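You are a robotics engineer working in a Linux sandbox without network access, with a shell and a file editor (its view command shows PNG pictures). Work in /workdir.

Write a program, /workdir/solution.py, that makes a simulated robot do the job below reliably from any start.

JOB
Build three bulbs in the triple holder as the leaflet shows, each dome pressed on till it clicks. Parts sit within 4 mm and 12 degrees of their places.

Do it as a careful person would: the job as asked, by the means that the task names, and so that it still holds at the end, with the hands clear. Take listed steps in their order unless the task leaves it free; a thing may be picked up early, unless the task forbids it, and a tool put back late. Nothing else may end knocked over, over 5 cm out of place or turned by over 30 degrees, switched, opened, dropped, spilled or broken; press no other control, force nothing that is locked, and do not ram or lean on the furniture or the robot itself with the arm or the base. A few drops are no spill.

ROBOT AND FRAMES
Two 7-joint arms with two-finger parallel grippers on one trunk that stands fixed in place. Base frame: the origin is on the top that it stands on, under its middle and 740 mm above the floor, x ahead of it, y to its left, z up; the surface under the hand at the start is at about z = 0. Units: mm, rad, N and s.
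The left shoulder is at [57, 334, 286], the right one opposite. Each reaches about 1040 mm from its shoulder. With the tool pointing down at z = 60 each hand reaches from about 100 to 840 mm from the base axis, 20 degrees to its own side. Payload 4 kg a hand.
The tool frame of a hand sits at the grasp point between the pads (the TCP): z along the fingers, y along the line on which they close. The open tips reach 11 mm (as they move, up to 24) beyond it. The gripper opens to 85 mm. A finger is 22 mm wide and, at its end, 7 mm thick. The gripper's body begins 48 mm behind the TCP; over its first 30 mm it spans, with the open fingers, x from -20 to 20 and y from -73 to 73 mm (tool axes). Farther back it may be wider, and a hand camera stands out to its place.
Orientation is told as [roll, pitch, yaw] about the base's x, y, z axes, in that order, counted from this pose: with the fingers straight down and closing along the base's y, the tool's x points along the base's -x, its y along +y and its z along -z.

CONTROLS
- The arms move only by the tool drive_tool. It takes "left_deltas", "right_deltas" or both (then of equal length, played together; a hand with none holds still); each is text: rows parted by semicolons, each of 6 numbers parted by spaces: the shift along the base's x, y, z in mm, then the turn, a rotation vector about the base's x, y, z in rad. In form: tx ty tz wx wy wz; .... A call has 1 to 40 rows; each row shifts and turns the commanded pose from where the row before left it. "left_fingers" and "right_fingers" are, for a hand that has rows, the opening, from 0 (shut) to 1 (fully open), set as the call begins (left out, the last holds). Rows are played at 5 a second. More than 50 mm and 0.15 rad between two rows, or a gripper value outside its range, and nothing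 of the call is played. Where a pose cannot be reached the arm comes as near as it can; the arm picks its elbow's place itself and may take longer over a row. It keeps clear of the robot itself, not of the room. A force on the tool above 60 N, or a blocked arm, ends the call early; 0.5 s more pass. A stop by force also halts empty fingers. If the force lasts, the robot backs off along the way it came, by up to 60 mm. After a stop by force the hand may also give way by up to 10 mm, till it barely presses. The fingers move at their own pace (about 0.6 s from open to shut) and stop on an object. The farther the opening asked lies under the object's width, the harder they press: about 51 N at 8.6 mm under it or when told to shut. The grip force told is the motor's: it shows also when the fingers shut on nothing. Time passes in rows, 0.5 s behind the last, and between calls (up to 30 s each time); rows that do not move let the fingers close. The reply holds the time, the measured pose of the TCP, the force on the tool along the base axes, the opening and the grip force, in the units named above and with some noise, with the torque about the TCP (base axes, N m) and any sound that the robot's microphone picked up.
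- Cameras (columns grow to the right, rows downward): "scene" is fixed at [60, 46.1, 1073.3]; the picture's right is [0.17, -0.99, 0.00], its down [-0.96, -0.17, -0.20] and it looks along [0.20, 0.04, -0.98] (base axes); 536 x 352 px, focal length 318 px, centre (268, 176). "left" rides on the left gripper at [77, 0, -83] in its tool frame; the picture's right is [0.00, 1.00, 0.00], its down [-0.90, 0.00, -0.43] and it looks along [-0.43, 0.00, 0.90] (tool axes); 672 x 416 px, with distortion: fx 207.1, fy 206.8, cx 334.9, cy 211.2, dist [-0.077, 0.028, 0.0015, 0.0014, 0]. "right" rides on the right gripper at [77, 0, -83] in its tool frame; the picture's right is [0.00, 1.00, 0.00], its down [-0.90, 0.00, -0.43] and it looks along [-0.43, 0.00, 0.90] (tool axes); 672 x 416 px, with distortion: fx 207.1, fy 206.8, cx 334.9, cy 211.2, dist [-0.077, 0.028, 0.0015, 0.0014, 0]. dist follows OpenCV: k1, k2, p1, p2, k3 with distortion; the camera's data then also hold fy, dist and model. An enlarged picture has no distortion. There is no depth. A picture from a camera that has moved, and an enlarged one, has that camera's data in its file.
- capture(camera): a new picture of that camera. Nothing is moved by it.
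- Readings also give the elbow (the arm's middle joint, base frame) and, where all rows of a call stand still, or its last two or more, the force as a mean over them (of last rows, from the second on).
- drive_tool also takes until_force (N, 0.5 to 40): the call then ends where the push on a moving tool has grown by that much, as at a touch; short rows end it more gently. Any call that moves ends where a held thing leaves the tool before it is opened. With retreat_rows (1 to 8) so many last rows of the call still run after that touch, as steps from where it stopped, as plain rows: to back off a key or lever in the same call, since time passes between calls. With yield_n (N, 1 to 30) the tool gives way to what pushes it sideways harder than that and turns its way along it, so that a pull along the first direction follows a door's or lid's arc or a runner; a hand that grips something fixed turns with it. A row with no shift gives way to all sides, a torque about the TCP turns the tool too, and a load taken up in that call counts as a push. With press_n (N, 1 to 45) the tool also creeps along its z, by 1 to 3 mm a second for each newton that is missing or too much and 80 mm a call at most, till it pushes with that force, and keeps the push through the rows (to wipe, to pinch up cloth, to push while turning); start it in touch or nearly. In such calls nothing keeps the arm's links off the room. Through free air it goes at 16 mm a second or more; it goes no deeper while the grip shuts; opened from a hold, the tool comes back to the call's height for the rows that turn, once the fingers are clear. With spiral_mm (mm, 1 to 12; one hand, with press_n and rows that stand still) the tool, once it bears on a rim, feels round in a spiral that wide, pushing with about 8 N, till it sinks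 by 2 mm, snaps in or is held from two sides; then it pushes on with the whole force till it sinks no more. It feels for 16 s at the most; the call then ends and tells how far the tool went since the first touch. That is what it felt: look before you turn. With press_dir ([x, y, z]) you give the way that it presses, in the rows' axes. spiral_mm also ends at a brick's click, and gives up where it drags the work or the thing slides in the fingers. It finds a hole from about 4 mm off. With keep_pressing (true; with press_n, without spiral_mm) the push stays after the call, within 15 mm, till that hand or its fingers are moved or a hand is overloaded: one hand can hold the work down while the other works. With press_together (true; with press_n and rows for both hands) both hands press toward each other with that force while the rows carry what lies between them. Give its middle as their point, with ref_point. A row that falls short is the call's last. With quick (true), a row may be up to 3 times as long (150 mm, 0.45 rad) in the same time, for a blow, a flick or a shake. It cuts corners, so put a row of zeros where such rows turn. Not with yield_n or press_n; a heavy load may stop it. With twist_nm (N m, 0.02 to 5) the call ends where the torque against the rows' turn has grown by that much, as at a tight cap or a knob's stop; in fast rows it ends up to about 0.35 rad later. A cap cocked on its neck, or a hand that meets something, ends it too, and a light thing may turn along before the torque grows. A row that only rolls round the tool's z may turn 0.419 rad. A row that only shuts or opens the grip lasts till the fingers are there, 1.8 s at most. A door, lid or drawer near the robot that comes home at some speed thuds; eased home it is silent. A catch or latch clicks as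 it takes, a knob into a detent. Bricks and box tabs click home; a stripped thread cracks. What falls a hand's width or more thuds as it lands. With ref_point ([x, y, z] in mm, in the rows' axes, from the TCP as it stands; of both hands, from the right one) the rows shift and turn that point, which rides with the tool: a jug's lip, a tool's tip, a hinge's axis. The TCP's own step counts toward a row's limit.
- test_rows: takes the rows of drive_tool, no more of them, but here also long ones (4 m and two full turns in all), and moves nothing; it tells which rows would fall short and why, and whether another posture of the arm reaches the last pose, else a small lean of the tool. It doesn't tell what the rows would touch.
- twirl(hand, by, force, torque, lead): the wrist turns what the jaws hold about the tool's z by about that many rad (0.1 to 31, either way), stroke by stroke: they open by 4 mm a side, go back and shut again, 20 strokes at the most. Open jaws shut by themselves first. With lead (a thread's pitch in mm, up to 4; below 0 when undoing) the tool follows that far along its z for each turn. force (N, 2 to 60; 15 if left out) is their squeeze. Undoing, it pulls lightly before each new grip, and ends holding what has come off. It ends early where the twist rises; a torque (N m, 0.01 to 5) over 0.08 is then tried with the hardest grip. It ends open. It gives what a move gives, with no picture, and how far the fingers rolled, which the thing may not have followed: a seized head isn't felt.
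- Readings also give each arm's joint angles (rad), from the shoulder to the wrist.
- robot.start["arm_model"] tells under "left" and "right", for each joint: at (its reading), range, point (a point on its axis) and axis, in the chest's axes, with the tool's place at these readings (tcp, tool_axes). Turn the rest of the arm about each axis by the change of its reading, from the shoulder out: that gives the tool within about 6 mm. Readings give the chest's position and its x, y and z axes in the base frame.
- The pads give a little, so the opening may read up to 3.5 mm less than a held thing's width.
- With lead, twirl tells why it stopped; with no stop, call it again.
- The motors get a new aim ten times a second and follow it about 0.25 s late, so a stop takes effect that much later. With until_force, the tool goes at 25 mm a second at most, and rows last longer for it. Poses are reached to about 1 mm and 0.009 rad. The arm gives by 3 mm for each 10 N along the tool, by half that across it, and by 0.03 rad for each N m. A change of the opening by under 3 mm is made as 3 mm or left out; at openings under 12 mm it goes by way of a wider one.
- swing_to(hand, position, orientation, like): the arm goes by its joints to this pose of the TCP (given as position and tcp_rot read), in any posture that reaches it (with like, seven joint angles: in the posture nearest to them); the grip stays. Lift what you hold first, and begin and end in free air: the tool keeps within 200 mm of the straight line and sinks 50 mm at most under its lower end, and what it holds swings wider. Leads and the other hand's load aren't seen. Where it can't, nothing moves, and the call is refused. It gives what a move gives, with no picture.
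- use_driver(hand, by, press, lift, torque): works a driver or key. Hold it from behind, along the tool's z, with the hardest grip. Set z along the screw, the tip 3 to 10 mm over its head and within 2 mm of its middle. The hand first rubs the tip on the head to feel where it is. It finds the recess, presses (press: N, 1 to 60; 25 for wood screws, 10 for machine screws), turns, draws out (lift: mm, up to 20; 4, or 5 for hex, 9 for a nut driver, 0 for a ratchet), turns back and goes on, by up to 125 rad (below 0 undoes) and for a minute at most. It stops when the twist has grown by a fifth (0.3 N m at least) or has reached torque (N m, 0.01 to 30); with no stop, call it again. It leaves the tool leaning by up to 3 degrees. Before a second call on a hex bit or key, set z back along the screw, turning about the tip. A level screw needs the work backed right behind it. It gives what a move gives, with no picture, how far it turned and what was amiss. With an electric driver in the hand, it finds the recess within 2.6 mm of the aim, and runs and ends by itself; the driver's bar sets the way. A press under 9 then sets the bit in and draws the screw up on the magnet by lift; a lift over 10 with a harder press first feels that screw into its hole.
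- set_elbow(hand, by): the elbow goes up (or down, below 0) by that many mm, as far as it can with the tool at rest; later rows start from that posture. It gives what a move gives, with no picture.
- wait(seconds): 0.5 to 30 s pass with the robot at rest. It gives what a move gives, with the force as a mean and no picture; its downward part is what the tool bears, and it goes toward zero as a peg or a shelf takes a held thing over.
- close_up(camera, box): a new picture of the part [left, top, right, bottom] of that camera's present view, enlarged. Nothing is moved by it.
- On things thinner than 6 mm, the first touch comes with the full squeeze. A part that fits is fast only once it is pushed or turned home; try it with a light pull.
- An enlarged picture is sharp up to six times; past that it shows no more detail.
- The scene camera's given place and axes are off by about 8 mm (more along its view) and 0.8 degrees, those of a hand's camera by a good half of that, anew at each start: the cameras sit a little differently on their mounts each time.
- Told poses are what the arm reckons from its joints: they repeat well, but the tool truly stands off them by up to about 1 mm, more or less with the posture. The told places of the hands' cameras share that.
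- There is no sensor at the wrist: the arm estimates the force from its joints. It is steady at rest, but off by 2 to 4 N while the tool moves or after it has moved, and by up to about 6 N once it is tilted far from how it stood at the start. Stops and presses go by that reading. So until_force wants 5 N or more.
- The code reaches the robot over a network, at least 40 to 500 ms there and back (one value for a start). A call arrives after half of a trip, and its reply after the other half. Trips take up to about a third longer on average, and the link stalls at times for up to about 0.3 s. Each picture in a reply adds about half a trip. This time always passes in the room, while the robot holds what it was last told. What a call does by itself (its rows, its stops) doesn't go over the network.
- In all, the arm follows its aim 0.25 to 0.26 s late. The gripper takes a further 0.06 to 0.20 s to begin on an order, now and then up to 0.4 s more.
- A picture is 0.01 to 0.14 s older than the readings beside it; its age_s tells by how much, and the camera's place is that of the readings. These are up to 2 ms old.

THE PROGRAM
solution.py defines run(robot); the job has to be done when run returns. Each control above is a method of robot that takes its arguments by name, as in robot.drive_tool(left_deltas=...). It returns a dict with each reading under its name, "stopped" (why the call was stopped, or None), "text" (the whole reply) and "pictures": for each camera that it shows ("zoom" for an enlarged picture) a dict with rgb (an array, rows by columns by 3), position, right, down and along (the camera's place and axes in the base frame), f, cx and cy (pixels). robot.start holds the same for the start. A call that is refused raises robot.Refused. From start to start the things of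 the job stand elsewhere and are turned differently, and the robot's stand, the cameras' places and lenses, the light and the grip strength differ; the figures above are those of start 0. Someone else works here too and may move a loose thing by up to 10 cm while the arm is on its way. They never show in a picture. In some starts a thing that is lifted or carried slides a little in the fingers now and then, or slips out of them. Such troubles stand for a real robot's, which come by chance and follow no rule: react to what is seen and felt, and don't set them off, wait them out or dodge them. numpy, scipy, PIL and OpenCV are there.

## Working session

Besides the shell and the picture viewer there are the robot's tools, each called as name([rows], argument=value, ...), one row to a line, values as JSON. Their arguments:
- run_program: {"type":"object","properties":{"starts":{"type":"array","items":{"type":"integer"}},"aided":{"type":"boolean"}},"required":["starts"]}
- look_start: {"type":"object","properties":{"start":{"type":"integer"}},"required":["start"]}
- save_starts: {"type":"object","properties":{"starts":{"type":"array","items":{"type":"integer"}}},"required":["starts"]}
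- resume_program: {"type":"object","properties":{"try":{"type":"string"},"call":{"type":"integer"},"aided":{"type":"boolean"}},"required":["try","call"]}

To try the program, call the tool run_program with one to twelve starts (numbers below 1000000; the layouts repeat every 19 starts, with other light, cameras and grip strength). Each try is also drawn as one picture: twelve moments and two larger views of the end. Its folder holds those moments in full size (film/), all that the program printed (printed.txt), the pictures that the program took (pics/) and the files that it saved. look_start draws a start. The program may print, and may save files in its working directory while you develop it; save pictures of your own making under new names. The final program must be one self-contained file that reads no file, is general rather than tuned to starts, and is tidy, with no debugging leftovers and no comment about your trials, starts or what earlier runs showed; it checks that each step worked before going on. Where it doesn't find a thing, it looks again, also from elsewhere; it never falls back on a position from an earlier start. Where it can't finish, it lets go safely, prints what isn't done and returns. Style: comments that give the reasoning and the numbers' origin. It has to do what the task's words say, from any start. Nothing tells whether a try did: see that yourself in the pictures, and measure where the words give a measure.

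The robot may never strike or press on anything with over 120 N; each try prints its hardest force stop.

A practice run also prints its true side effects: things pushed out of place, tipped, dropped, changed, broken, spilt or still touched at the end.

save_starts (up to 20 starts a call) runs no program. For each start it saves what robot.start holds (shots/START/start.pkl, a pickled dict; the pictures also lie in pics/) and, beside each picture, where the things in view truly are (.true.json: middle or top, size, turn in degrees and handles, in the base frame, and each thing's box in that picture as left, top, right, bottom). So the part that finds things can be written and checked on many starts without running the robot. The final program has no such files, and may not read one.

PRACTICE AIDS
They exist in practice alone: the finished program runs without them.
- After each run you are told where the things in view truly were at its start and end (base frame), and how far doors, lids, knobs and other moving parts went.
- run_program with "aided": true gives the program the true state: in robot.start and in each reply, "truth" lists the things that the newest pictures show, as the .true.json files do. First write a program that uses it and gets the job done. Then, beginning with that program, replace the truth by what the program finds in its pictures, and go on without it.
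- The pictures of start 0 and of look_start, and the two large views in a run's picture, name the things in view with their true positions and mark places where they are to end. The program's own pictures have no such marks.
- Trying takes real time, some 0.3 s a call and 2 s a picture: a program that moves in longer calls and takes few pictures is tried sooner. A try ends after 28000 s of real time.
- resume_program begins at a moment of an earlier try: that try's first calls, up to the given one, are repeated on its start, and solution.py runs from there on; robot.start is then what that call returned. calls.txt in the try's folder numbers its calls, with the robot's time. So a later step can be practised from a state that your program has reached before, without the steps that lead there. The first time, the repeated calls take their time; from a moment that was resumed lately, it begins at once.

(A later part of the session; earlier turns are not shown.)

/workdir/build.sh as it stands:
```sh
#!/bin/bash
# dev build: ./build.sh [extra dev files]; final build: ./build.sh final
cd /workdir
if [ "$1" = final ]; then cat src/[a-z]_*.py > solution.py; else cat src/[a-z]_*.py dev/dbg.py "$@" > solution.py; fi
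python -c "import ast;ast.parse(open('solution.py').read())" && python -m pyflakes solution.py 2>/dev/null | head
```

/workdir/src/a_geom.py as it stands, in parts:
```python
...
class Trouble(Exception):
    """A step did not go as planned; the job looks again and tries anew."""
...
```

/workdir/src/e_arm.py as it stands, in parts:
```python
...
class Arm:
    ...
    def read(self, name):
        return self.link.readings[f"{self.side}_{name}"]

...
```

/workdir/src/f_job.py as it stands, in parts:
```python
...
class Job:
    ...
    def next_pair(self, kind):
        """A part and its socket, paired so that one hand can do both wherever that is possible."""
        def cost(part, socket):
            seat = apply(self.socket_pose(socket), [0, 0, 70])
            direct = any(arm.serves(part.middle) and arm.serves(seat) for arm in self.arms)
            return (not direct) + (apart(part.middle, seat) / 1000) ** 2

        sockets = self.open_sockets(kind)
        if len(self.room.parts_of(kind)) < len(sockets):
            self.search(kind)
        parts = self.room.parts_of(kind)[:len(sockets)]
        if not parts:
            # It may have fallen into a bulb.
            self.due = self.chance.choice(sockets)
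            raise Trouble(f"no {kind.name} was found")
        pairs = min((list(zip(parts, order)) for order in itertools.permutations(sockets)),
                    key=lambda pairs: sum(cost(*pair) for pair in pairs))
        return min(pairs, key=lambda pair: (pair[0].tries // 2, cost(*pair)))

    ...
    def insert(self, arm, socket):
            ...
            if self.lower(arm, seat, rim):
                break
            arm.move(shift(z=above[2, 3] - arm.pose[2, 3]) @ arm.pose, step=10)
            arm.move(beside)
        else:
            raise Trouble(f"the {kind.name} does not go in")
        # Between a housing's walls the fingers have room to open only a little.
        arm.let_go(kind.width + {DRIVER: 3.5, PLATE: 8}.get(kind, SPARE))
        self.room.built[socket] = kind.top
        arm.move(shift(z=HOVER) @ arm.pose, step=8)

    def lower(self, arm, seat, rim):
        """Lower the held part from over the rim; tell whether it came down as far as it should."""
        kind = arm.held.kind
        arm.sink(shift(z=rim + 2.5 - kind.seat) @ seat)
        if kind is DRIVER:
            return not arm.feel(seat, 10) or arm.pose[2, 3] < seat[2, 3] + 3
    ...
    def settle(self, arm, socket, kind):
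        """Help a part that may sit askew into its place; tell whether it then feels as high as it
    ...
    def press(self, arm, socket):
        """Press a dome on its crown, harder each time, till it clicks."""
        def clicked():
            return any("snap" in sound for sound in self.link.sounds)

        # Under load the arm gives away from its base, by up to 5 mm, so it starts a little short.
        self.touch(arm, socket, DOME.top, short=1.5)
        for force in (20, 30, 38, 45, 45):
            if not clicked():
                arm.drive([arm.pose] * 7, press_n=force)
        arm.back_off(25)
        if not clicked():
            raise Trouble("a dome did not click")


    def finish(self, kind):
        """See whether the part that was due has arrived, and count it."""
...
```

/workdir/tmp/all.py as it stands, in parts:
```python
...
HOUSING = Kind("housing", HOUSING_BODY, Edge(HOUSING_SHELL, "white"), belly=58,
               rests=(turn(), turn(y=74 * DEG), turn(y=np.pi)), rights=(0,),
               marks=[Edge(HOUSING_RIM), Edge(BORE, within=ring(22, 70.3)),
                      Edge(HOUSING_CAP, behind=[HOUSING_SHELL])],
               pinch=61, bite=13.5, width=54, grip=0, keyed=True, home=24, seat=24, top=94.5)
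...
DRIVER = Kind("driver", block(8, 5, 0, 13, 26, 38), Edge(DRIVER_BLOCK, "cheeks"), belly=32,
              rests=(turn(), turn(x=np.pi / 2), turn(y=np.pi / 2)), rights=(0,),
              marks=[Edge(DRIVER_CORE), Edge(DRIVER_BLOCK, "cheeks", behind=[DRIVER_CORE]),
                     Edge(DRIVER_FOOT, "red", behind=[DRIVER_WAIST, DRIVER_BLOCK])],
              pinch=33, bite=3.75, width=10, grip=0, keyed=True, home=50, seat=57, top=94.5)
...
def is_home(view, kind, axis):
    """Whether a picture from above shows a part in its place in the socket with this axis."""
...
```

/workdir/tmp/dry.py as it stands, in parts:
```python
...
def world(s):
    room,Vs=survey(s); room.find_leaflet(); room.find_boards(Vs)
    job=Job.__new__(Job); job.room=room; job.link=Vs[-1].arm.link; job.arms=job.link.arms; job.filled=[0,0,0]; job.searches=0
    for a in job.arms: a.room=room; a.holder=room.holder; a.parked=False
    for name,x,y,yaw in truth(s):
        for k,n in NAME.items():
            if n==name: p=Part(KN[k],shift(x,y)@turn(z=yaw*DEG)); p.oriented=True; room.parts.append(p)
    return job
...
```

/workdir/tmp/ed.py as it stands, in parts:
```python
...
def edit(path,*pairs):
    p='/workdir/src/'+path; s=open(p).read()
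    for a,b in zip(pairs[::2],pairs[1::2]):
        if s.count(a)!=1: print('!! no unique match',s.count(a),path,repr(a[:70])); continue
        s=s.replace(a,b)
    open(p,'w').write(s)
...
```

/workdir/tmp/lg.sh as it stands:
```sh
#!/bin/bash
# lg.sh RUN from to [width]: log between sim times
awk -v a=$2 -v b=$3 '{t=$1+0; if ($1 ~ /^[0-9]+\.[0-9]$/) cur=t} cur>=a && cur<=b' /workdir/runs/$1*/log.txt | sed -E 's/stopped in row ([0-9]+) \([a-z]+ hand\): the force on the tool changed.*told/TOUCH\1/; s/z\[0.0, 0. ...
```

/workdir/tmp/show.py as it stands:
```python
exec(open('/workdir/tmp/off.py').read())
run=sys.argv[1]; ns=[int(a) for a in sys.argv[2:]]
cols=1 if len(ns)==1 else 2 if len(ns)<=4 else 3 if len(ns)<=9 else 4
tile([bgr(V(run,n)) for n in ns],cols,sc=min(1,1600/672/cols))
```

```bash
cd /workdir && cp -r src tmp/src_020 && cat tmp/ed.py && python - <<'E'
exec(open('tmp/ed.py').read())
edit('f_job.py','''        self.room.built[socket] = kind.top
        if not is_home(view, kind, axis):
            # A plate or a dome that is there at all hides the part before it.
            absent = kind is HOUSING or (kind is not DRIVER and is_home(view, before, axis))
            if absent or not self.settle(arm, socket, kind):
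''','''        self.room.built[socket] = kind.top
        if not is_home(view, kind, axis):
            # A plate or a dome that is there at all hides the part before it.
            absent = kind is HOUSING or (kind is not DRIVER and is_home(view, before, axis))
            if absent:
                self.room.built[socket] = 0.0 if kind is HOUSING else before.top
            if absent or not self.settle(arm, socket, kind):
''','''            raise Trouble("a dome did not click")


''','''            raise Trouble("a dome did not click")

''','self.due = self.chance.choice(sockets)','self.due = int(self.chance.choice(sockets))')
E
sed -i 's/job.searches=0$/job.searches=0; job.chance=np.random.default_rng(0)/' tmp/dry.py; ./build.sh; time python tmp/dry.py 15 17 8 5
```

```text
import sys
def edit(path,*pairs):
    p='/workdir/src/'+path; s=open(p).read()
    for a,b in zip(pairs[::2],pairs[1::2]):
        if s.count(a)!=1: print('!! no unique match',s.count(a),path,repr(a[:70])); continue
        s=s.replace(a,b)
    open(p,'w').write(s)
def replace_def(path,name,new):
    """replace a def (function or method) by name, up to the next line at the same or lower indent"""
    p='/workdir/src/'+path; L=open(p).read().split('\n')
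    i=[k for k,l in enumerate(L) if l.strip().startswith(f'def {name}(')]
    assert len(i)==1,(name,i); i=i[0]; ind=len(L[i])-len(L[i].lstrip()); j=i+1
    while j<len(L) and (not L[j].strip() or len(L[j])-len(L[j].lstrip())>ind): j+=1
    while not L[j-1].strip(): j-=1
    L[i:j]=new.strip('\n').split('\n') if new.strip() else []
    open(p,'w').write('\n'.join(L))
15 [ 252. -176.] 89 ho:l ho:l ho:r dr:r>stage[ 147. -269.]l-38w16 dr:r>stage[ 122. -441.]l-30w16 dr:r>stage[  61. -256.]l-38w18 di:l di:r di:r>stage[ 142. -205.]l-30w12 do:l do:l do:l 5
17 [ 248. -128.] 91 ho:l ho:l ho:l>stage[ 36. 201.]l-22w54 dr:r>stage[ 322. -222.]l0w16 dr:l dr:r di:r di:r>stage[ 126. -470.]l-22w12 di:r>stage[  19. -221.]l-30w12 do:r do:r do:r 7
8 [ 304. -176.] 91 ho:l ho:l ho:l dr:r>stage[ 353. -249.]l-7w16 dr:r dr:r>stage[  86. -419.]l-30w16 di:r di:r di:r>stage[ 137. -248.]l-30w12 do:r do:l do:r 6
5 [300. -80.] 89 ho:r ho:r ho:l dr:r dr:r dr:r>stage[ 111. -398.]l-38w14 di:r di:r di:r>stage[ 108. -216.]l-30w12 do:r do:r do:l 4
real	0m37.117s
user	0m36.877s
sys	0m0.306s
```

run_program(starts=[53,55,46])

```text
start 53: the program ran to its end; ended at 467 s after 342 calls; force stops 0; side effects: none; picture: runs/020_start53/film.png
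truly, at the start (base frame, mm): bulb housing middle [135.0, -18.0, 35.0], turned -171.0 degrees; lamp driver middle [147.0, -269.0, 19.0], turned -168.0 degrees; diode plate middle [142.0, -205.0, 8.0], turned 121.0 degrees; bulb housing middle [142.0, -120.0, 35.0], turned 139.0 degrees; lamp driver middle [60.0, -256.0, 19.0], turned 34.0 degrees; diode plate middle [343.0, -424.0, 8.0], turned -149.0 degrees; bulb housing middle [189.0, 74.0, 35.0], turned -55.0 degrees; diode plate middle [376.0, -272.0, 8.0], turned 85.0 degrees; bulb dome middle [371.0, -189.0, 16.0], turned -91.0 degrees; bulb dome middle [435.0, 200.0, 16.0], turned 161.0 degrees; bulb dome middle [358.0, 68.0, 16.0], turned -166.0 degrees; leaflet middle [542.0, -157.0, 133.0], turned -86.0 degrees; housing board middle [205.0, 159.0, 11.0], turned -63.0 degrees; driver board block middle [200.0, -450.0, 9.0], turned -90.0 degrees
truly, at the end (base frame, mm): bulb housing middle [117.0, 63.0, 20.0], turned -169.0 degrees; lamp driver middle [147.0, -269.0, 19.0], turned -168.0 degrees; diode plate middle [142.0, -205.0, 8.0], turned 121.0 degrees; bulb housing middle [250.0, -265.0, 59.0], turned 90.0 degrees; lamp driver middle [60.0, -256.0, 19.0], turned 34.0 degrees; diode plate middle [343.0, -424.0, 8.0], turned -149.0 degrees; bulb housing middle [250.0, -85.0, 59.0], turned -90.0 degrees; lamp driver middle [122.0, -441.0, 19.0], turned 7.0 degrees; diode plate middle [376.0, -272.0, 8.0], turned 85.0 degrees; bulb dome middle [371.0, -189.0, 16.0], turned -91.0 degrees; bulb dome middle [435.0, 200.0, 16.0], turned 161.0 degrees; bulb dome middle [358.0, 68.0, 16.0], turned -166.0 degrees; driver board block middle [200.0, -450.0, 9.0], turned -90.0 degrees
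253 Trying again: a housing has moved.
270 Trying again: a housing has moved.
285 Trying again: a housing has moved.
300 Trying again: a housing has moved.
315 Trying again: a housing has moved.
330 Trying again: a housing has moved.
347 Trying again: a housing has moved.
364 Trying again: a housing has moved.
380 Trying again: a housing has moved.
395 Trying again: a housing has moved.
412 Trying again: a housing has moved.
426 Trying again: a housing has moved.
441 Trying again: a housing has moved.
455 Trying again: a housing has moved.
461 Stopped: a housing can't be brought to its socket. Not fitted: 1 of the housings, 3 of the drivers, 3 of the diode plates, 3 of the domes.
filled [1, 0, 1] views 86 calls 183 cpu 51 wall 451

start 55: the program ran to its end; ended at 942 s after 561 calls; force stops 0; side effects: none; picture: runs/020_start55/film.png
truly, at the start (base frame, mm): bulb housing middle [36.0, 201.0, 35.0], turned 115.0 degrees; lamp driver middle [322.0, -222.0, 19.0], turned -77.0 degrees; diode plate middle [19.0, -221.0, 8.0], turned -104.0 degrees; bulb housing middle [370.0, 158.0, 35.0], turned 13.0 degrees; lamp driver middle [344.0, -172.0, 19.0], turned -153.0 degrees; diode plate middle [391.0, -459.0, 8.0], turned 9.0 degrees; bulb housing middle [170.0, -198.0, 35.0], turned -65.0 degrees; lamp driver middle [297.0, -402.0, 19.0], turned 166.0 degrees; bulb dome middle [111.0, -5.0, 16.0], turned 178.0 degrees; bulb dome middle [130.0, -84.0, 16.0], turned -91.0 degrees; bulb dome middle [346.0, 17.0, 16.0], turned -126.0 degrees; leaflet middle [505.0, -174.0, 133.0], turned -90.0 degrees; housing board middle [210.0, 170.0, 11.0], turned -90.0 degrees
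truly, at the end (base frame, mm): bulb housing middle [250.0, -35.0, 59.0], turned 90.0 degrees; bulb housing middle [250.0, -125.0, 59.0], turned -90.0 degrees; diode plate middle [249.0, -125.0, 98.0], turned 70.0 degrees; bulb housing middle [250.0, -215.0, 59.0], turned -90.0 degrees; diode plate middle [251.0, -34.0, 98.0], turned -113.0 degrees; bulb dome middle [250.0, -125.0, 104.0], turned 178.0 degrees; bulb dome middle [250.0, -215.0, 104.0], turned 179.0 degrees; bulb dome middle [250.0, -35.0, 104.0], turned -127.0 degrees; driver board block middle [200.0, -400.0, 9.0], turned -90.0 degrees
932 All three bulbs are built.
filled [4, 4, 4] views 89 calls 381 cpu 45 wall 967

start 46: the program ran to its end; ended at 829 s after 611 calls; force stops 0; side effects: none; picture: runs/020_start46/film.png
truly, at the start (base frame, mm): bulb housing middle [383.0, 158.0, 35.0], turned 59.0 degrees; diode plate middle [396.0, -325.0, 8.0], turned -152.0 degrees; bulb housing middle [444.0, 284.0, 35.0], turned -93.0 degrees; lamp driver middle [353.0, -249.0, 19.0], turned 119.0 degrees; diode plate middle [391.0, -447.0, 8.0], turned 30.0 degrees; bulb housing middle [139.0, -4.0, 35.0], turned -158.0 degrees; lamp driver middle [316.0, -409.0, 19.0], turned -47.0 degrees; diode plate middle [137.0, -248.0, 8.0], turned 70.0 degrees; bulb dome middle [68.0, 165.0, 16.0], turned -110.0 degrees; bulb dome middle [422.0, -214.0, 16.0], turned -139.0 degrees; bulb dome middle [537.0, 74.0, 16.0], turned 100.0 degrees; housing board middle [224.0, 62.0, 11.0], turned -114.0 degrees; leaflet middle [593.0, -264.0, 133.0], turned -87.0 degrees
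truly, at the end (base frame, mm): bulb housing middle [300.0, -175.0, 59.0], turned 87.0 degrees; bulb housing middle [300.0, -85.0, 59.0], turned -91.0 degrees; bulb housing middle [300.0, -265.0, 59.0], turned -90.0 degrees; diode plate middle [300.0, -85.0, 98.0], turned 40.0 degrees; bulb dome middle [300.0, -85.0, 104.0], turned -140.0 degrees; bulb dome middle [300.0, -265.0, 104.0], turned -162.0 degrees; bulb dome middle [300.0, -175.0, 104.0], turned 70.0 degrees; driver board block middle [250.0, -450.0, 9.0], turned -90.0 degrees
267 Trying again: the housing does not go in.
282 Trying again: a housing is not in its place.
475 Trying again: a driver is not where it was.
819 All three bulbs are built.
filled [4, 4, 4] views 100 calls 413 cpu 46 wall 950
```

```bash
cd /workdir && tmp/lg.sh 020_start53 205 290 200
```

```text
  208.0     . drive l 15 {'until_force': 18} [250.3, -264.5, 92.0] F [3.4, 0.8, 9.8] g 52.0 q3 -0.265 ez 529   
  208.0     -> True
  209.9   . drive l 3 {'fingers': 0.79} [250.2, -264.4, 92.0] F [1.5, -0.9, 1.2] g 66.8 q3 -0.265 ez 529   
  212.6   . drive l 6  [249.0, -265.0, 125.5] F [0.9, 0.0, 0.0] g 66.8 q3 -0.278 ez 540   
  213.4   . drive l 1  [250.0, -264.0, 131.6] F [0.3, -1.8, 0.0] g 66.8 q3 -0.276 ez 544   
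  213.4 finish housing
  213.4   face [250.489, -264.551, 94.5] 255 (left, right) 0
  216.0     . drive l 7  [250.6, -186.9, 173.1] F [0.3, -0.5, -0.2] g 66.8 q3 -0.113 ez 612   
  216.0     -> left
  216.0   V26 left f 602
  216.0   is_home V26 housing P[ 250.49 -264.55    0.  ]h90.1
  216.0     -> True
  216.0 next_pair housing
  216.0   search housing
  216.0     face [560.0, -350.0, 0.0] 360.00 (right)
  219.7       . drive l 12  [264.1, 181.6, 290.8] F [1.6, -0.7, 0.7] g 66.8 q3 0.173 ez 704   
  223.6       . drive l 12  [281.2, 547.4, 410.0] F [-0.7, -0.8, 0.3] g 66.8 q3 1.114 ez 705   
  227.4       . drive r 11  [558.7, -467.1, 348.0] F [-1.5, 0.0, 0.0] g 85.2 q3 0.393 ez 651   
  227.4       -> right
  227.4     V27 right f 207
  227.4     note_parts (V27)
  227.4       -> None 
                    <diode plate [ 142.8 -204.5    2. ] yaw -0 zz 1.00 s0.77 t0.75 o1>
                    <dome [ 368.4 -190.3   11. ] yaw 0 zz 1.00 s0.86 t0.58 o1>
                    <dome [434.5 201.5  11. ] yaw 0 zz 1.00 s0.72 t0.52 o1>
                    <diode plate [ 372.6 -272.3    2. ] yaw -0 zz 1.00 s0.76 t0.46 o1>
                    <diode plate [ 343.4 -422.9    2. ] yaw -0 zz 1.00 s0.70 t0.41 o1>
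                    <dome [357.6  69.1  11. ] yaw -0 zz 1.00 s0.49 t0.39 o1>
                    <driver [ 145.5 -265.6   32. ] yaw 0 zz 1.00 s0.60 t0.39 o1>
                    <driver [ 123.6 -445.3   32. ] yaw 0 zz 1.00 s0.60 t0.38 o1>
                    <driver [  58.8 -254.    32. ] yaw 0 zz 1.00 s0.60 t0.35 o1>
                    <driver [-128.7 -290.5   32. ] yaw 0 zz 1.00 s0.60 t0.11 o1> cpu0.1
  227.4     face [320.0, -600.0, 0.0] 360.00 (right)
  231.4       . drive r 9  [283.0, -532.7, 275.8] F [-1.5, -0.6, -0.2] g 85.2 q3 0.443 ez 706   
  231.4       -> right
  231.4     V28 right f 207
  231.4     note_parts (V28)
  231.4       -> None 
 cpu0.2
  231.4     face [320.0, -330.0, 0.0] 360.00 (right)
  234.7       . drive r 9  [242.4, -330.6, 276.6] F [-2.0, -0.9, 1.1] g 85.2 q3 0.037 ez 690   
  234.7       -> right
  234.7     V29 right f 207
  234.7     note_parts (V29)
  234.7       -> None 
                    <diode plate [ 341.6 -423.5    2. ] yaw -0 zz 1.00 s0.81 t0.62 o1>
                    <dome [ 369.8 -188.5   11. ] yaw 0 zz 1.00 s0.68 t0.49 o1>
                    <diode plate [ 374.3 -271.6    2. ] yaw -0 zz 1.00 s0.54 t0.44 o1>
                    <driver [ 148.8 -271.5   32. ] yaw 0 zz 1.00 s0.60 t0.35 o1>
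                    <housing [119.2  46.4  26.6] yaw -78 zz 0.28 s0.66 t0.18 o0> cpu0.4
  234.7   -> (<housing [119.2  46.4  26.6] yaw -78 zz 0.28 s0.66 t0.18 o0>, 1)  cpu1.3
  234.7 inspect <housing [119.2  46.4  26.6] yaw -78 zz 0.28 s0.66 t0.18 o0>
  234.7   face [119.218, 46.406, 26.561] 215.00
  238.5     . drive r 9  [215.6, -599.0, 410.1] F [-1.1, 0.3, -0.7] g 85.2 q3 0.651 ez 707   
  241.4     . drive l 10  [313.5, 262.4, 270.9] F [1.4, -0.4, 1.1] g 66.8 q3 0.518 ez 705   
  244.1     . drive l 10  [119.0, 124.1, 131.9] F [1.1, -0.1, 1.7] g 66.8 q3 -0.014 ez 704   
  244.1     -> left
  244.1   V30 left f 501
  244.1   V31 left f 207
  244.1   note_parts (V30, V31)
  244.1     -> None 
                    <housing [122.2  41.7  26.6] yaw -78 zz 0.28 s0.69 t1.18 o0>
                    <diode plate [ 142.8 -204.5    2. ] yaw -0 zz 1.00 s0.77 t0.75 o1>
                    <diode plate [ 341.6 -423.5    2. ] yaw -0 zz 1.00 s0.81 t0.62 o1>
                    <dome [434.5 201.5  11. ] yaw 0 zz 1.00 s0.72 t0.52 o1>
                    <dome [ 369.8 -188.5   11. ] yaw 0 zz 1.00 s0.68 t0.49 o1>
                    <dome [358.6  69.7  11. ] yaw 0 zz 1.00 s0.84 t0.37 o1>
                    <diode plate [ 374.3 -271.6    2. ] yaw -0 zz 1.00 s0.54 t0.44 o1>
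                    <driver [ 123.6 -445.3   32. ] yaw 0 zz 1.00 s0.60 t0.38 o1>
                    <driver [ 148.8 -271.5   32. ] yaw 0 zz 1.00 s0.60 t0.35 o1>
                    <driver [  58.8 -254.    32. ] yaw 0 zz 1.00 s0.60 t0.35 o1>
                    <driver [-128.7 -290.5   32. ] yaw 0 zz 1.00 s0.60 t0.11 o1> cpu0.3
  244.1   -> <housing [122.2  41.7  26.6] yaw -78 zz 0.28 s0.69 t1.18 o0>
  244.1 fetch <housing [122.2  41.7  26.6] yaw -78 zz 0.28 s0.69 t1.18 o0> 1
  247.7   . drive l 2  [119.6, 124.9, 170.7] F [0.3, -1.4, 0.3] g 66.8 q3 -0.021 ez 707   
  250.8   . drive l 7  [151.6, -98.5, 170.3] F [0.5, -0.6, 0.7] g 66.8 q3 0.124 ez 498   
  253.2   . drive l 5  [129.4, 3.5, 63.1] F [0.9, -2.1, -0.2] g 66.8 q3 0.117 ez 521   
  253.2   take <housing [122.2  41.7  26.6] yaw -78 zz 0.28 s0.69 t1.18 o0> Pick(left h-78 l-45 w54.2)
  253.2     V32 left f 861
  253.2     !! a housing has moved
  253.2   !! a housing has moved
  253.2 PRINT Trying again: a housing has moved.
  253.2 recover
  255.3   . drive l 5  [135.3, -23.5, 92.4] F [0.5, -1.5, -1.0] g 66.8 q3 0.115 ez 523   
  255.3   face [129.4, 3.5, 0.0] 300 (left, right)
  256.7     . drive l 2  [143.4, -60.4, 129.7] F [-1.2, -1.0, -0.7] g 66.8 q3 0.113 ez 517   
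  258.8     . drive l 7  [129.4, 81.0, 217.0] F [0.3, -0.8, 1.3] g 66.8 q3 0.045 ez 707   
  258.8     -> left
  258.8   V33 left f 207
  258.8   note_parts (V33)
  258.8     -> None 
                    <housing [122.2  41.7  26.6] yaw -78 zz 0.28 s0.69 t1.18 o0>
                    <dome [358.4  70.   11. ] yaw 0 zz 1.00 s0.82 t0.42 o1> cpu0.2
  258.8 next_pair housing
  258.8   -> (<housing [122.2  41.7  26.6] yaw -78 zz 0.28 s0.69 t1.18 o0>, 1)
  258.8 inspect <housing [122.2  41.7  26.6] yaw -78 zz 0.28 s0.69 t1.18 o0>
  258.8   face [122.178, 41.749, 26.561] 215.00
  260.9     . drive l 3  [121.9, 118.6, 132.4] F [-1.1, -1.9, 0.6] g 66.8 q3 0.031 ez 704   
  260.9     -> left
  260.9   V34 left f 501
  260.9   V35 left f 207
  260.9   note_parts (V34, V35)
  260.9     -> None 
                    <housing [122.1  42.   26.6] yaw -78 zz 0.28 s0.70 t1.18 o0>
                    <diode plate [ 142.8 -204.5    2. ] yaw -0 zz 1.00 s0.77 t0.75 o1>
                    <diode plate [ 341.6 -423.5    2. ] yaw -0 zz 1.00 s0.81 t0.62 o1>
                    <dome [434.5 201.5  11. ] yaw 0 zz 1.00 s0.72 t0.52 o1>
                    <dome [ 369.8 -188.5   11. ] yaw 0 zz 1.00 s0.68 t0.49 o1>
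                    <dome [358.8  69.7  11. ] yaw 0 zz 1.00 s0.82 t0.36 o1>
                    <diode plate [ 374.3 -271.6    2. ] yaw -0 zz 1.00 s0.54 t0.44 o1>
                    <driver [ 123.6 -445.3   32. ] yaw 0 zz 1.00 s0.60 t0.38 o1>
                    <driver [ 148.8 -271.5   32. ] yaw 0 zz 1.00 s0.60 t0.35 o1>
                    <driver [  58.8 -254.    32. ] yaw 0 zz 1.00 s0.60 t0.35 o1>
                    <driver [-128.7 -290.5   32. ] yaw 0 zz 1.00 s0.60 t0.11 o1> cpu0.3
  260.9   -> <housing [122.1  42.   26.6] yaw -78 zz 0.28 s0.70 t1.18 o0>
  260.9 fetch <housing [122.1  42.   26.6] yaw -78 zz 0.28 s0.70 t1.18 o0> 1
  264.4   . drive l 2  [122.3, 118.0, 170.0] F [0.0, -0.5, 0.0] g 66.8 q3 0.024 ez 707   
  267.4   . drive l 7  [151.9, -98.1, 170.9] F [1.0, -1.6, 0.4] g 66.8 q3 0.117 ez 499   
  269.8   . drive l 5  [130.1, 4.5, 63.4] F [1.8, -1.0, -0.5] g 66.8 q3 0.117 ez 522   
  269.8   take <housing [122.1  42.   26.6] yaw -78 zz 0.28 s0.70 t1.18 o0> Pick(left h-78 l-45 w54.2)
  269.8     V36 left f 861
  269.8     !! a housing has moved
  269.8   !! a housing has moved
  269.8 PRINT Trying again: a housing has moved.
  269.8 recover
  271.8   . drive l 5  [136.4, -22.7, 92.4] F [0.6, -2.5, -0.2] g 66.8 q3 0.115 ez 523   
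  271.8   face [130.1, 4.5, 0.0] 300 (left, right)
  273.4     . drive l 2  [144.7, -59.5, 129.9] F [1.7, -1.9, 0.2] g 66.8 q3 0.113 ez 517   
  275.5     . drive l 7  [129.4, 82.0, 216.4] F [0.1, -0.5, 0.4] g 66.8 q3 0.077 ez 707   
  275.5     -> left
  275.5   V37 left f 207
  275.5   note_parts (V37)
  275.5     -> None 
                    <housing [122.1  42.   26.6] yaw -78 zz 0.28 s0.70 t1.18 o0>
                    <dome [358.1  69.9  11. ] yaw 0 zz 1.00 s0.82 t0.42 o1> cpu0.2
  275.5 next_pair housing
  275.5   -> (<housing [122.1  42.   26.6] yaw -78 zz 0.28 s0.70 t1.18 o0>, 1)
  275.5 inspect <housing [122.1  42.   26.6] yaw -78 zz 0.28 s0.70 t1.18 o0>
  275.5   face [122.147, 42.028, 26.561] 215.00
  277.6     . drive l 3  [121.6, 118.2, 131.7] F [0.8, -1.8, 1.6] g 66.8 q3 0.058 ez 704   
  277.6     -> left
  277.6   V38 left f 504
  277.6   V39 left f 207
  277.6   note_parts (V38, V39)
  277.6     -> None 
                    <housing [122.4  41.8  26.6] yaw -78 zz 0.28 s0.70 t1.19 o0>
                    <diode plate [ 142.8 -204.5    2. ] yaw -0 zz 1.00 s0.77 t0.75 o1>
                    <diode plate [ 341.6 -423.5    2. ] yaw -0 zz 1.00 s0.81 t0.62 o1>
                    <dome [434.5 201.5  11. ] yaw 0 zz 1.00 s0.72 t0.52 o1>
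                    <dome [ 369.8 -188.5   11. ] yaw 0 zz 1.00 s0.68 t0.49 o1>
                    <dome [359.   69.6  11. ] yaw 0 zz 1.00 s0.83 t0.37 o1>
                    <diode plate [ 374.3 -271.6    2. ] yaw -0 zz 1.00 s0.54 t0.44 o1>
                    <driver [ 123.6 -445.3   32. ] yaw 0 zz 1.00 s0.60 t0.38 o1>
                    <driver [ 148.8 -271.5   32. ] yaw 0 zz 1.00 s0.60 t0.35 o1>
                    <driver [  58.8 -254.    32. ] yaw 0 zz 1.00 s0.60 t0.35 o1>
                    <driver [-128.7 -290.5   32. ] yaw 0 zz 1.00 s0.60 t0.11 o1> cpu0.3
  277.6   -> <housing [122.4  41.8  26.6] yaw -78 zz 0.28 s0.70 t1.19 o0>
  277.6 fetch <housing [122.4  41.8  26.6] yaw -78 zz 0.28 s0.70 t1.19 o0> 1
  281.1   . drive l 2  [122.1, 117.4, 170.8] F [0.0, 0.3, -0.3] g 66.8 q3 0.049 ez 707   
  283.3   . drive l 7  [151.2, -98.1, 170.0] F [0.7, -1.5, -1.0] g 66.8 q3 0.12 ez 500   
  285.0   . drive l 5  [130.3, 5.4, 64.3] F [1.5, -2.6, 0.6] g 66.8 q3 0.12 ez 521   
  285.0   take <housing [122.4  41.8  26.6] yaw -78 zz 0.28 s0.70 t1.19 o0> Pick(left h-78 l-45 w54.2)
  285.0     V40 left f 854
  285.0     !! a housing has moved
  285.0   !! a housing has moved
  285.0 PRINT Trying again: a housing has moved.
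  285.0 recover
  287.1   . drive l 5  [136.7, -23.8, 92.2] F [1.8, -1.4, -0.1] g 66.8 q3 0.119 ez 521   
  287.1   face [130.3, 5.4, 0.0] 300 (left, right)
  289.6     . drive l 7  [130.1, 83.1, 217.7] F [1.1, -1.5, 0.7] g 66.8 q3 0.086 ez 707   
  289.6     -> left
  289.6   V41 left f 207
  289.6   note_parts (V41)
  289.6     -> None 
                    <housing [122.4  41.8  26.6] yaw -78 zz 0.28 s0.70 t1.19 o0>
                    <dome [358.3  69.5  11. ] yaw 0 zz 1.00 s0.81 t0.41 o1> cpu0.2
  289.6 next_pair housing
  289.6   -> (<housing [122.4  41.8  26.6] yaw -78 zz 0.28 s0.70 t1.19 o0>, 1)
  289.6 inspect <housing [122.4  41.8  26.6] yaw -78 zz 0.28 s0.70 t1.19 o0>
  289.6   face [122.352, 41.777, 26.561] 215.00
```

```bash
cd /workdir && tmp/lg.sh 020_start53 40 200 200 | grep -v '\. drive' | head -90; python tmp/show.py 020_start53 30 31 32 33
```

```text
   42.3   -> right
   42.3 V4 right f 207
   42.3 face [190.0, -130.0, 0.0] 420.00 (right)
   45.9   -> right
   45.9 V5 right f 207
   45.9 face [190.0, 130.0, 0.0] 420.00 (left)
   59.0   -> left
   59.0 V6 left f 207
   59.0 face [430.0, 130.0, 0.0] 420.00 (left)
   62.5   -> left
   62.5 V7 left f 207
   62.5 face [330.0, 430.0, 0.0] 420.00 (left)
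   66.2   -> left
   66.2 V8 left f 207
   66.2 calibrate left
   66.2   face [253.571, -86.014, 18.0] 215.00 (left) 2 fn
   75.0     -> left
   75.0   V9 left f 196
   75.0   face [252.0, -176.0, 18.0] 330 (left) 1 fn
   80.2     . set_e l 1 {'by': 26.11} [266.8, -78.8, 189.0] F [1.5, 0.0, 0.9] g 85.2 q3 -0.38 ez 656   
   82.3     -> left
   82.3   V10 left f 434
   82.3   face [250.429, -265.986, 18.0] 215.00 (left) 0 fn
   91.0     -> left
   91.0   V11 left f 196
   91.0   face [252.0, -176.0, 18.0] 215.00 (left) 1 fn
   93.4     -> left
   93.4   V12 left f 271
   93.4   -> None [-1.76  0.9  -5.3 ] [-0.36  0.21  0.16] P[ 250.27 -174.55    0.  ]h90.1 cpu1.0
   93.4 calibrate right
   93.4   face [253.571, -86.014, 18.0] 215.00 (right) 2 fn
  110.2     -> right
  110.2   V13 right f 284
  110.2   face [252.0, -176.0, 18.0] 330 (right) 1 fn
  115.7     -> right
  115.7   V14 right f 442
  115.7   face [250.429, -265.986, 18.0] 215.00 (right) 0 fn
  120.4     -> right
  120.4   V15 right f 287
  120.4   face [252.0, -176.0, 18.0] 215.00 (right) 1 fn
  132.9     . swing r 1  [251.7, -253.2, 132.9] F [-2.9, -0.9, -1.3] g 85.2 q3 -0.101 ez 705   
  132.9     -> right
  132.9   V16 right f 196
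  132.9   -> None [-0.57 -2.16 13.14] [0.39 0.49 0.05] P[ 249.16 -175.19    0.  ]h89.9 cpu1.3
  132.9 note_parts (V0, V1, V2, V3, V4, V5, V6, V7, V8)
  132.9   -> None 
                    <dome [ 368.4 -190.3   11. ] yaw 0 zz 1.00 s0.86 t0.58 o1>
                    <housing [134.7 -19.   58. ] yaw 0 zz 1.00 s0.86 t0.58 o0>
                    <dome [434.5 201.5  11. ] yaw 0 zz 1.00 s0.72 t0.52 o1>
                    <housing [ 140.2 -120.9   58. ] yaw 0 zz 1.00 s0.65 t0.51 o0>
                    <diode plate [ 140.  -205.5    2. ] yaw 0 zz 1.00 s0.71 t0.49 o1>
                    <housing [189.   73.7  58. ] yaw -0 zz 1.00 s0.61 t0.48 o0>
                    <diode plate [ 372.6 -272.3    2. ] yaw -0 zz 1.00 s0.76 t0.46 o1>
                    <diode plate [ 343.4 -422.9    2. ] yaw -0 zz 1.00 s0.70 t0.41 o1>
                    <dome [357.6  69.1  11. ] yaw -0 zz 1.00 s0.49 t0.39 o1>
                    <driver [ 145.5 -265.6   32. ] yaw 0 zz 1.00 s0.60 t0.39 o1>
                    <driver [ 123.6 -445.3   32. ] yaw 0 zz 1.00 s0.60 t0.38 o1>
                    <driver [  58.8 -254.    32. ] yaw 0 zz 1.00 s0.60 t0.35 o1>
                    <driver [-128.7 -290.5   32. ] yaw 0 zz 1.00 s0.60 t0.11 o1> cpu3.1
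  132.9 next_pair housing
  132.9   -> (<housing [189.   73.7  58. ] yaw -0 zz 1.00 s0.61 t0.48 o0>, 2)
  132.9 inspect <housing [189.   73.7  58. ] yaw -0 zz 1.00 s0.61 t0.48 o0>
  132.9   face [188.954, 73.657, 58.0] 215.00
  152.1     -> left
  152.1   V17 left f 431
  152.1   V18 left f 207
  152.1   note_parts (V17, V18)
  152.1     -> None 
                    <housing [188.9  73.9  58. ] yaw -0 zz 1.00 s0.89 t1.53 o0>
                    <dome [ 368.4 -190.3   11. ] yaw 0 zz 1.00 s0.86 t0.58 o1>
                    <housing [134.7 -19.   58. ] yaw 0 zz 1.00 s0.86 t0.58 o0>
                    <dome [434.5 201.5  11. ] yaw 0 zz 1.00 s0.72 t0.52 o1>
                    <housing [ 140.2 -120.9   58. ] yaw 0 zz 1.00 s0.65 t0.51 o0>
                    <diode plate [ 140.  -205.5    2. ] yaw 0 zz 1.00 s0.71 t0.49 o1>
                    <diode plate [ 372.6 -272.3    2. ] yaw -0 zz 1.00 s0.76 t0.46 o1>
                    <diode plate [ 343.4 -422.9    2. ] yaw -0 zz 1.00 s0.70 t0.41 o1>
                    <dome [357.6  69.1  11. ] yaw -0 zz 1.00 s0.49 t0.39 o1>
                    <driver [ 145.5 -265.6   32. ] yaw 0 zz 1.00 s0.60 t0.39 o1>
                    <driver [ 123.6 -445.3   32. ] yaw 0 zz 1.00 s0.60 t0.38 o1>
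                    <driver [  58.8 -254.    32. ] yaw 0 zz 1.00 s0.60 t0.35 o1>
                    <driver [-128.7 -290.5   32. ] yaw 0 zz 1.00 s0.60 t0.11 o1> cpu0.5
  152.1   pocket V17 P[188.92  73.9    0.  ]h-0.0
  152.1     -> P[188.92  73.9    0.  ]h125.5
  152.1   -> <housing [188.9  73.9  58. ] yaw 125 zz 1.00 s0.89 t1.53 o1>
  152.1 fetch <housing [188.9  73.9  58. ] yaw 125 zz 1.00 s0.89 t1.53 o1> 2
  156.8   take <housing [188.9  73.9  58. ] yaw 125 zz 1.00 s0.89 t1.53 o1> Pick(left h290 l0 w54.1)
  156.8     V19 left f 844
  163.3   -> (left, 2)
  163.3 insert left 2
  167.2   V20 left f 347
```

View /workdir/tmp/m.png

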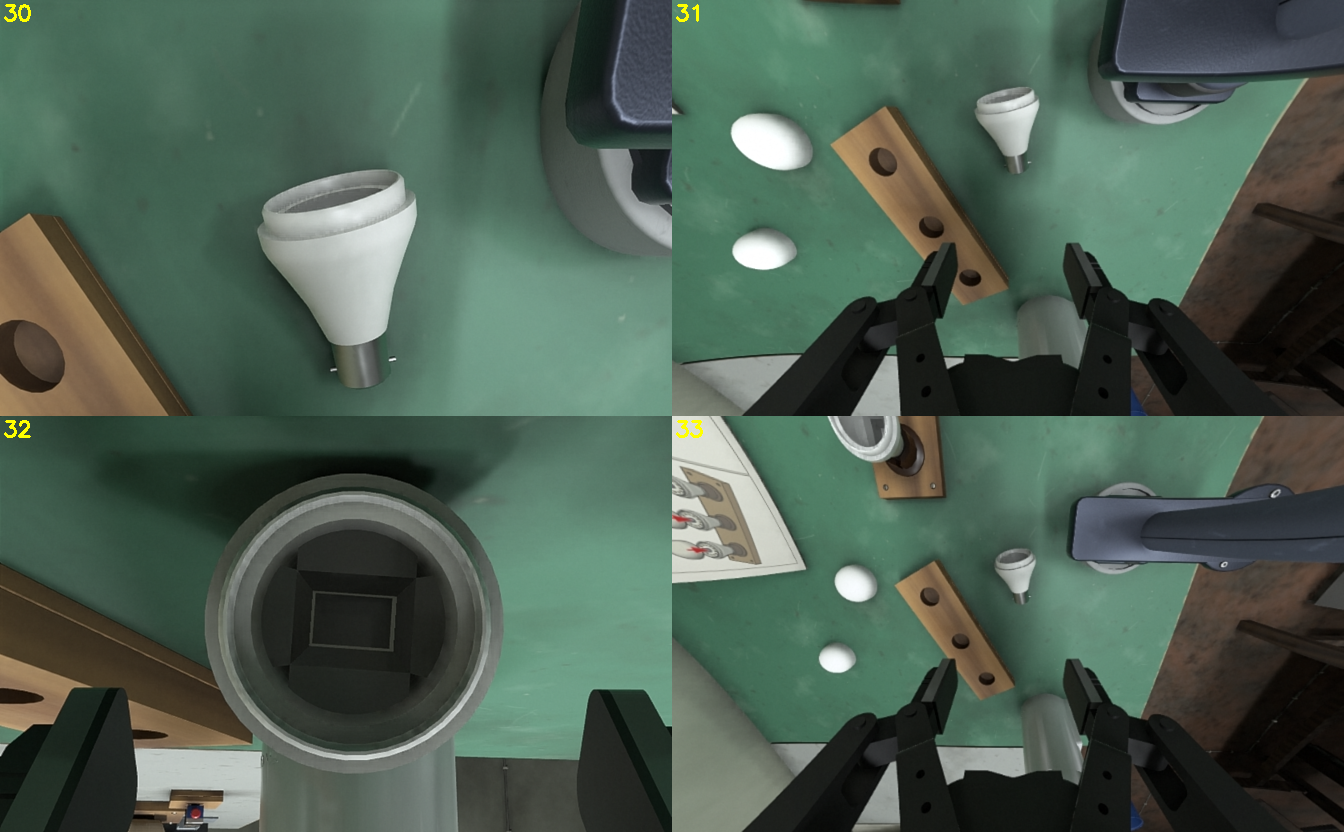

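```bash
cd /workdir && tmp/lg.sh 020_start53 152 206 170 | grep -v '^   *<' | head -120; python tmp/show.py 020_start53 18 21 22 23 24 25
```

```text
  152.1     . drive l 9  [150.5, 141.8, 132.1] F [2.4, -1.0, 1.4] g 85.2 q3 -0.073 ez 705   
  152.1     -> left
  152.1   V17 left f 431
  152.1   V18 left f 207
  152.1   note_parts (V17, V18)
  152.1     -> None 
  152.1   pocket V17 P[188.92  73.9    0.  ]h-0.0
  152.1     -> P[188.92  73.9    0.  ]h125.5
  152.1   -> <housing [188.9  73.9  58. ] yaw 125 zz 1.00 s0.89 t1.53 o1>
  152.1 fetch <housing [188.9  73.9  58. ] yaw 125 zz 1.00 s0.89 t1.53 o1> 2
  155.2   . drive l 3 {'fingers': 0.79} [151.2, 141.5, 132.6] F [2.2, -0.6, 1.1] g 67.2 q3 -0.072 ez 705   
  156.8   . drive l 3  [189.1, 73.2, 108.1] F [0.4, 0.4, 0.8] g 67.2 q3 -0.03 ez 687   
  156.8   take <housing [188.9  73.9  58. ] yaw 125 zz 1.00 s0.89 t1.53 o1> Pick(left h290 l0 w54.1)
  156.8     V19 left f 844
  159.6     . drive l 9 {'until_force': 12} [188.6, 75.3, 67.3] F [1.5, -0.9, 1.7] g 67.2 q3 -0.028 ez 670   
  161.3     . drive l 3 {'fingers': 0.0} [188.7, 75.1, 67.6] F [1.4, -0.8, 1.9] g 52.0 q3 -0.028 ez 670   
  163.3     . drive l 3  [187.8, 75.4, 91.9] F [-0.2, -0.1, -0.7] g 52.0 q3 -0.037 ez 682   
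  163.3   -> (left, 2)
  163.3 insert left 2
  164.7   . drive l 2  [187.5, 75.6, 130.8] F [0.9, -2.1, -0.1] g 52.0 q3 -0.049 ez 695   
  166.4   . drive l 5  [266.1, -30.9, 129.5] F [1.1, 0.8, 0.8] g 52.0 q3 -0.188 ez 659   
  167.2   . drive l 1  [264.0, -30.6, 125.0] F [0.4, 0.2, 0.7] g 52.0 q3 -0.19 ez 658   
  167.2   V20 left f 347
  167.2   measure_held V20 <housing [ 0.4 -0.   9.6] yaw 164 zz -1.00 s1.00 t0.00 o0>
  167.2     -> (P[-0.54 -0.36 67.55]h164.4z[0.005, 0.002, -1.0], 0.96)
  167.2   find_seat V20 left 2 arr(416, 672)
  167.2     -> P[250.29 -84.47   0.  ]h90.1
  169.2   . drive l 2  [250.0, -84.9, 125.5] F [2.4, -0.8, -0.5] g 52.0 q3 -0.194 ez 641   
  169.2   lower left P[250.02 -84.6   91.56]h-105.4z[-0.003, -0.004, -1.0] 44.00
  170.1     . drive l 1  [250.0, -84.6, 119.4] F [1.4, -0.3, 0.3] g 52.0 q3 -0.162 ez 640   
  171.0     . drive l 1  [250.2, -84.5, 117.6] F [2.2, -0.1, -0.2] g 52.0 q3 -0.162 ez 640   
  171.9     . drive l 1  [250.2, -84.3, 113.3] F [2.0, -0.5, -0.4] g 52.0 q3 -0.164 ez 639   
  175.4     . drive l 14 {'until_force': 18} [250.9, -84.4, 91.6] F [1.9, 4.9, 12.0] g 52.0 q3 -0.157 ez 629   
  175.4     -> True
  177.5   . drive l 3 {'fingers': 0.79} [250.6, -84.2, 91.6] F [0.5, -0.2, 1.0] g 66.8 q3 -0.155 ez 629   
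  179.4   . drive l 6  [250.2, -85.0, 126.9] F [1.1, -0.8, -0.5] g 66.8 q3 -0.176 ez 642   
  180.2   . drive l 1  [250.2, -83.9, 131.3] F [0.5, -0.5, 0.3] g 66.8 q3 -0.173 ez 644   
  180.2 finish housing
  180.2   face [250.042, -84.551, 94.5] 255 (left, right) 2
  181.9     . drive l 3  [250.0, -7.6, 172.4] F [-0.4, -0.8, 0.9] g 66.8 q3 -0.126 ez 681   
  181.9     -> left
  181.9   V21 left f 602
  181.9   is_home V21 housing P[250.04 -84.55   0.  ]h90.1
  181.9     -> True
  181.9 next_pair housing
  181.9   -> (<housing [ 140.2 -120.9   58. ] yaw 0 zz 1.00 s0.65 t0.51 o0>, 0)
  181.9 inspect <housing [ 140.2 -120.9   58. ] yaw 0 zz 1.00 s0.65 t0.51 o0>
  181.9   face [140.179, -120.883, 58.0] 215.00
  185.1     . drive l 5  [179.8, -54.3, 132.0] F [1.9, 0.4, -0.5] g 66.8 q3 -0.274 ez 662   
  185.1     -> left
  185.1   V22 left f 429
  185.1   V23 left f 207
  185.1   note_parts (V22, V23)
  185.1     -> None 
  185.1   pocket V22 P[ 142.58 -119.86    0.  ]h0.0
  185.1     -> P[ 142.58 -119.86    0.  ]h139.5
  185.1   -> <housing [ 142.6 -119.9   58. ] yaw 140 zz 1.00 s0.90 t1.54 o1>
  185.1 fetch <housing [ 142.6 -119.9   58. ] yaw 140 zz 1.00 s0.90 t1.54 o1> 0
  188.3   . drive l 5  [142.5, -119.7, 107.8] F [-0.3, -0.3, 1.1] g 66.8 q3 -0.07 ez 636   
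  188.3   take <housing [ 142.6 -119.9   58. ] yaw 140 zz 1.00 s0.90 t1.54 o1> Pick(left h275 l0 w54.2)
  188.3     V24 left f 845
  190.9     . drive l 8 {'until_force': 12} [141.9, -119.8, 67.4] F [-0.4, -0.7, 1.2] g 66.8 q3 -0.068 ez 619   
  192.6     . drive l 3 {'fingers': 0.0} [141.5, -119.5, 67.8] F [0.3, -0.5, 2.0] g 52.0 q3 -0.075 ez 619   
  193.9     . drive l 3  [141.6, -120.0, 93.1] F [0.2, -0.9, -0.2] g 52.0 q3 -0.082 ez 630   
  193.9   -> (left, 0)
  193.9 insert left 0
  196.0   . drive l 2  [141.6, -119.8, 129.5] F [0.6, -0.4, -0.5] g 52.0 q3 -0.091 ez 644   
  198.2   . drive l 7  [289.8, -225.3, 129.5] F [1.0, -1.1, -0.6] g 52.0 q3 -0.309 ez 560   
  199.1   . drive l 1  [288.0, -225.4, 125.9] F [1.8, -0.7, -0.4] g 52.0 q3 -0.304 ez 558   
  199.1   V25 left f 349
  199.1   measure_held V25 <housing [ 0.  -0.   9.8] yaw 135 zz -1.00 s1.00 t0.00 o0>
  199.1     -> (P[-0.65 -0.54 67.78]h134.9z[-0.0, 0.004, -1.0], 0.95)
  199.1   find_seat V25 left 0 arr(416, 672)
  199.1     -> P[ 250.53 -264.58    0.  ]h90.1
  201.7   . drive l 2  [250.4, -265.5, 127.0] F [1.2, 0.0, -0.3] g 52.0 q3 -0.3 ez 539   
  201.7   lower left P[ 249.87 -264.87   91.78]h-135.0z[-0.003, 0.003, -1.0] 44.00
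  202.6     . drive l 1  [249.8, -264.2, 120.4] F [1.9, 0.0, 0.6] g 52.0 q3 -0.298 ez 538   
  203.5     . drive l 1  [249.4, -265.5, 117.3] F [0.9, -0.9, 0.1] g 52.0 q3 -0.298 ez 536   
  204.3     . drive l 1  [250.8, -264.4, 113.9] F [0.2, 0.0, 0.7] g 52.0 q3 -0.298 ez 535   
```

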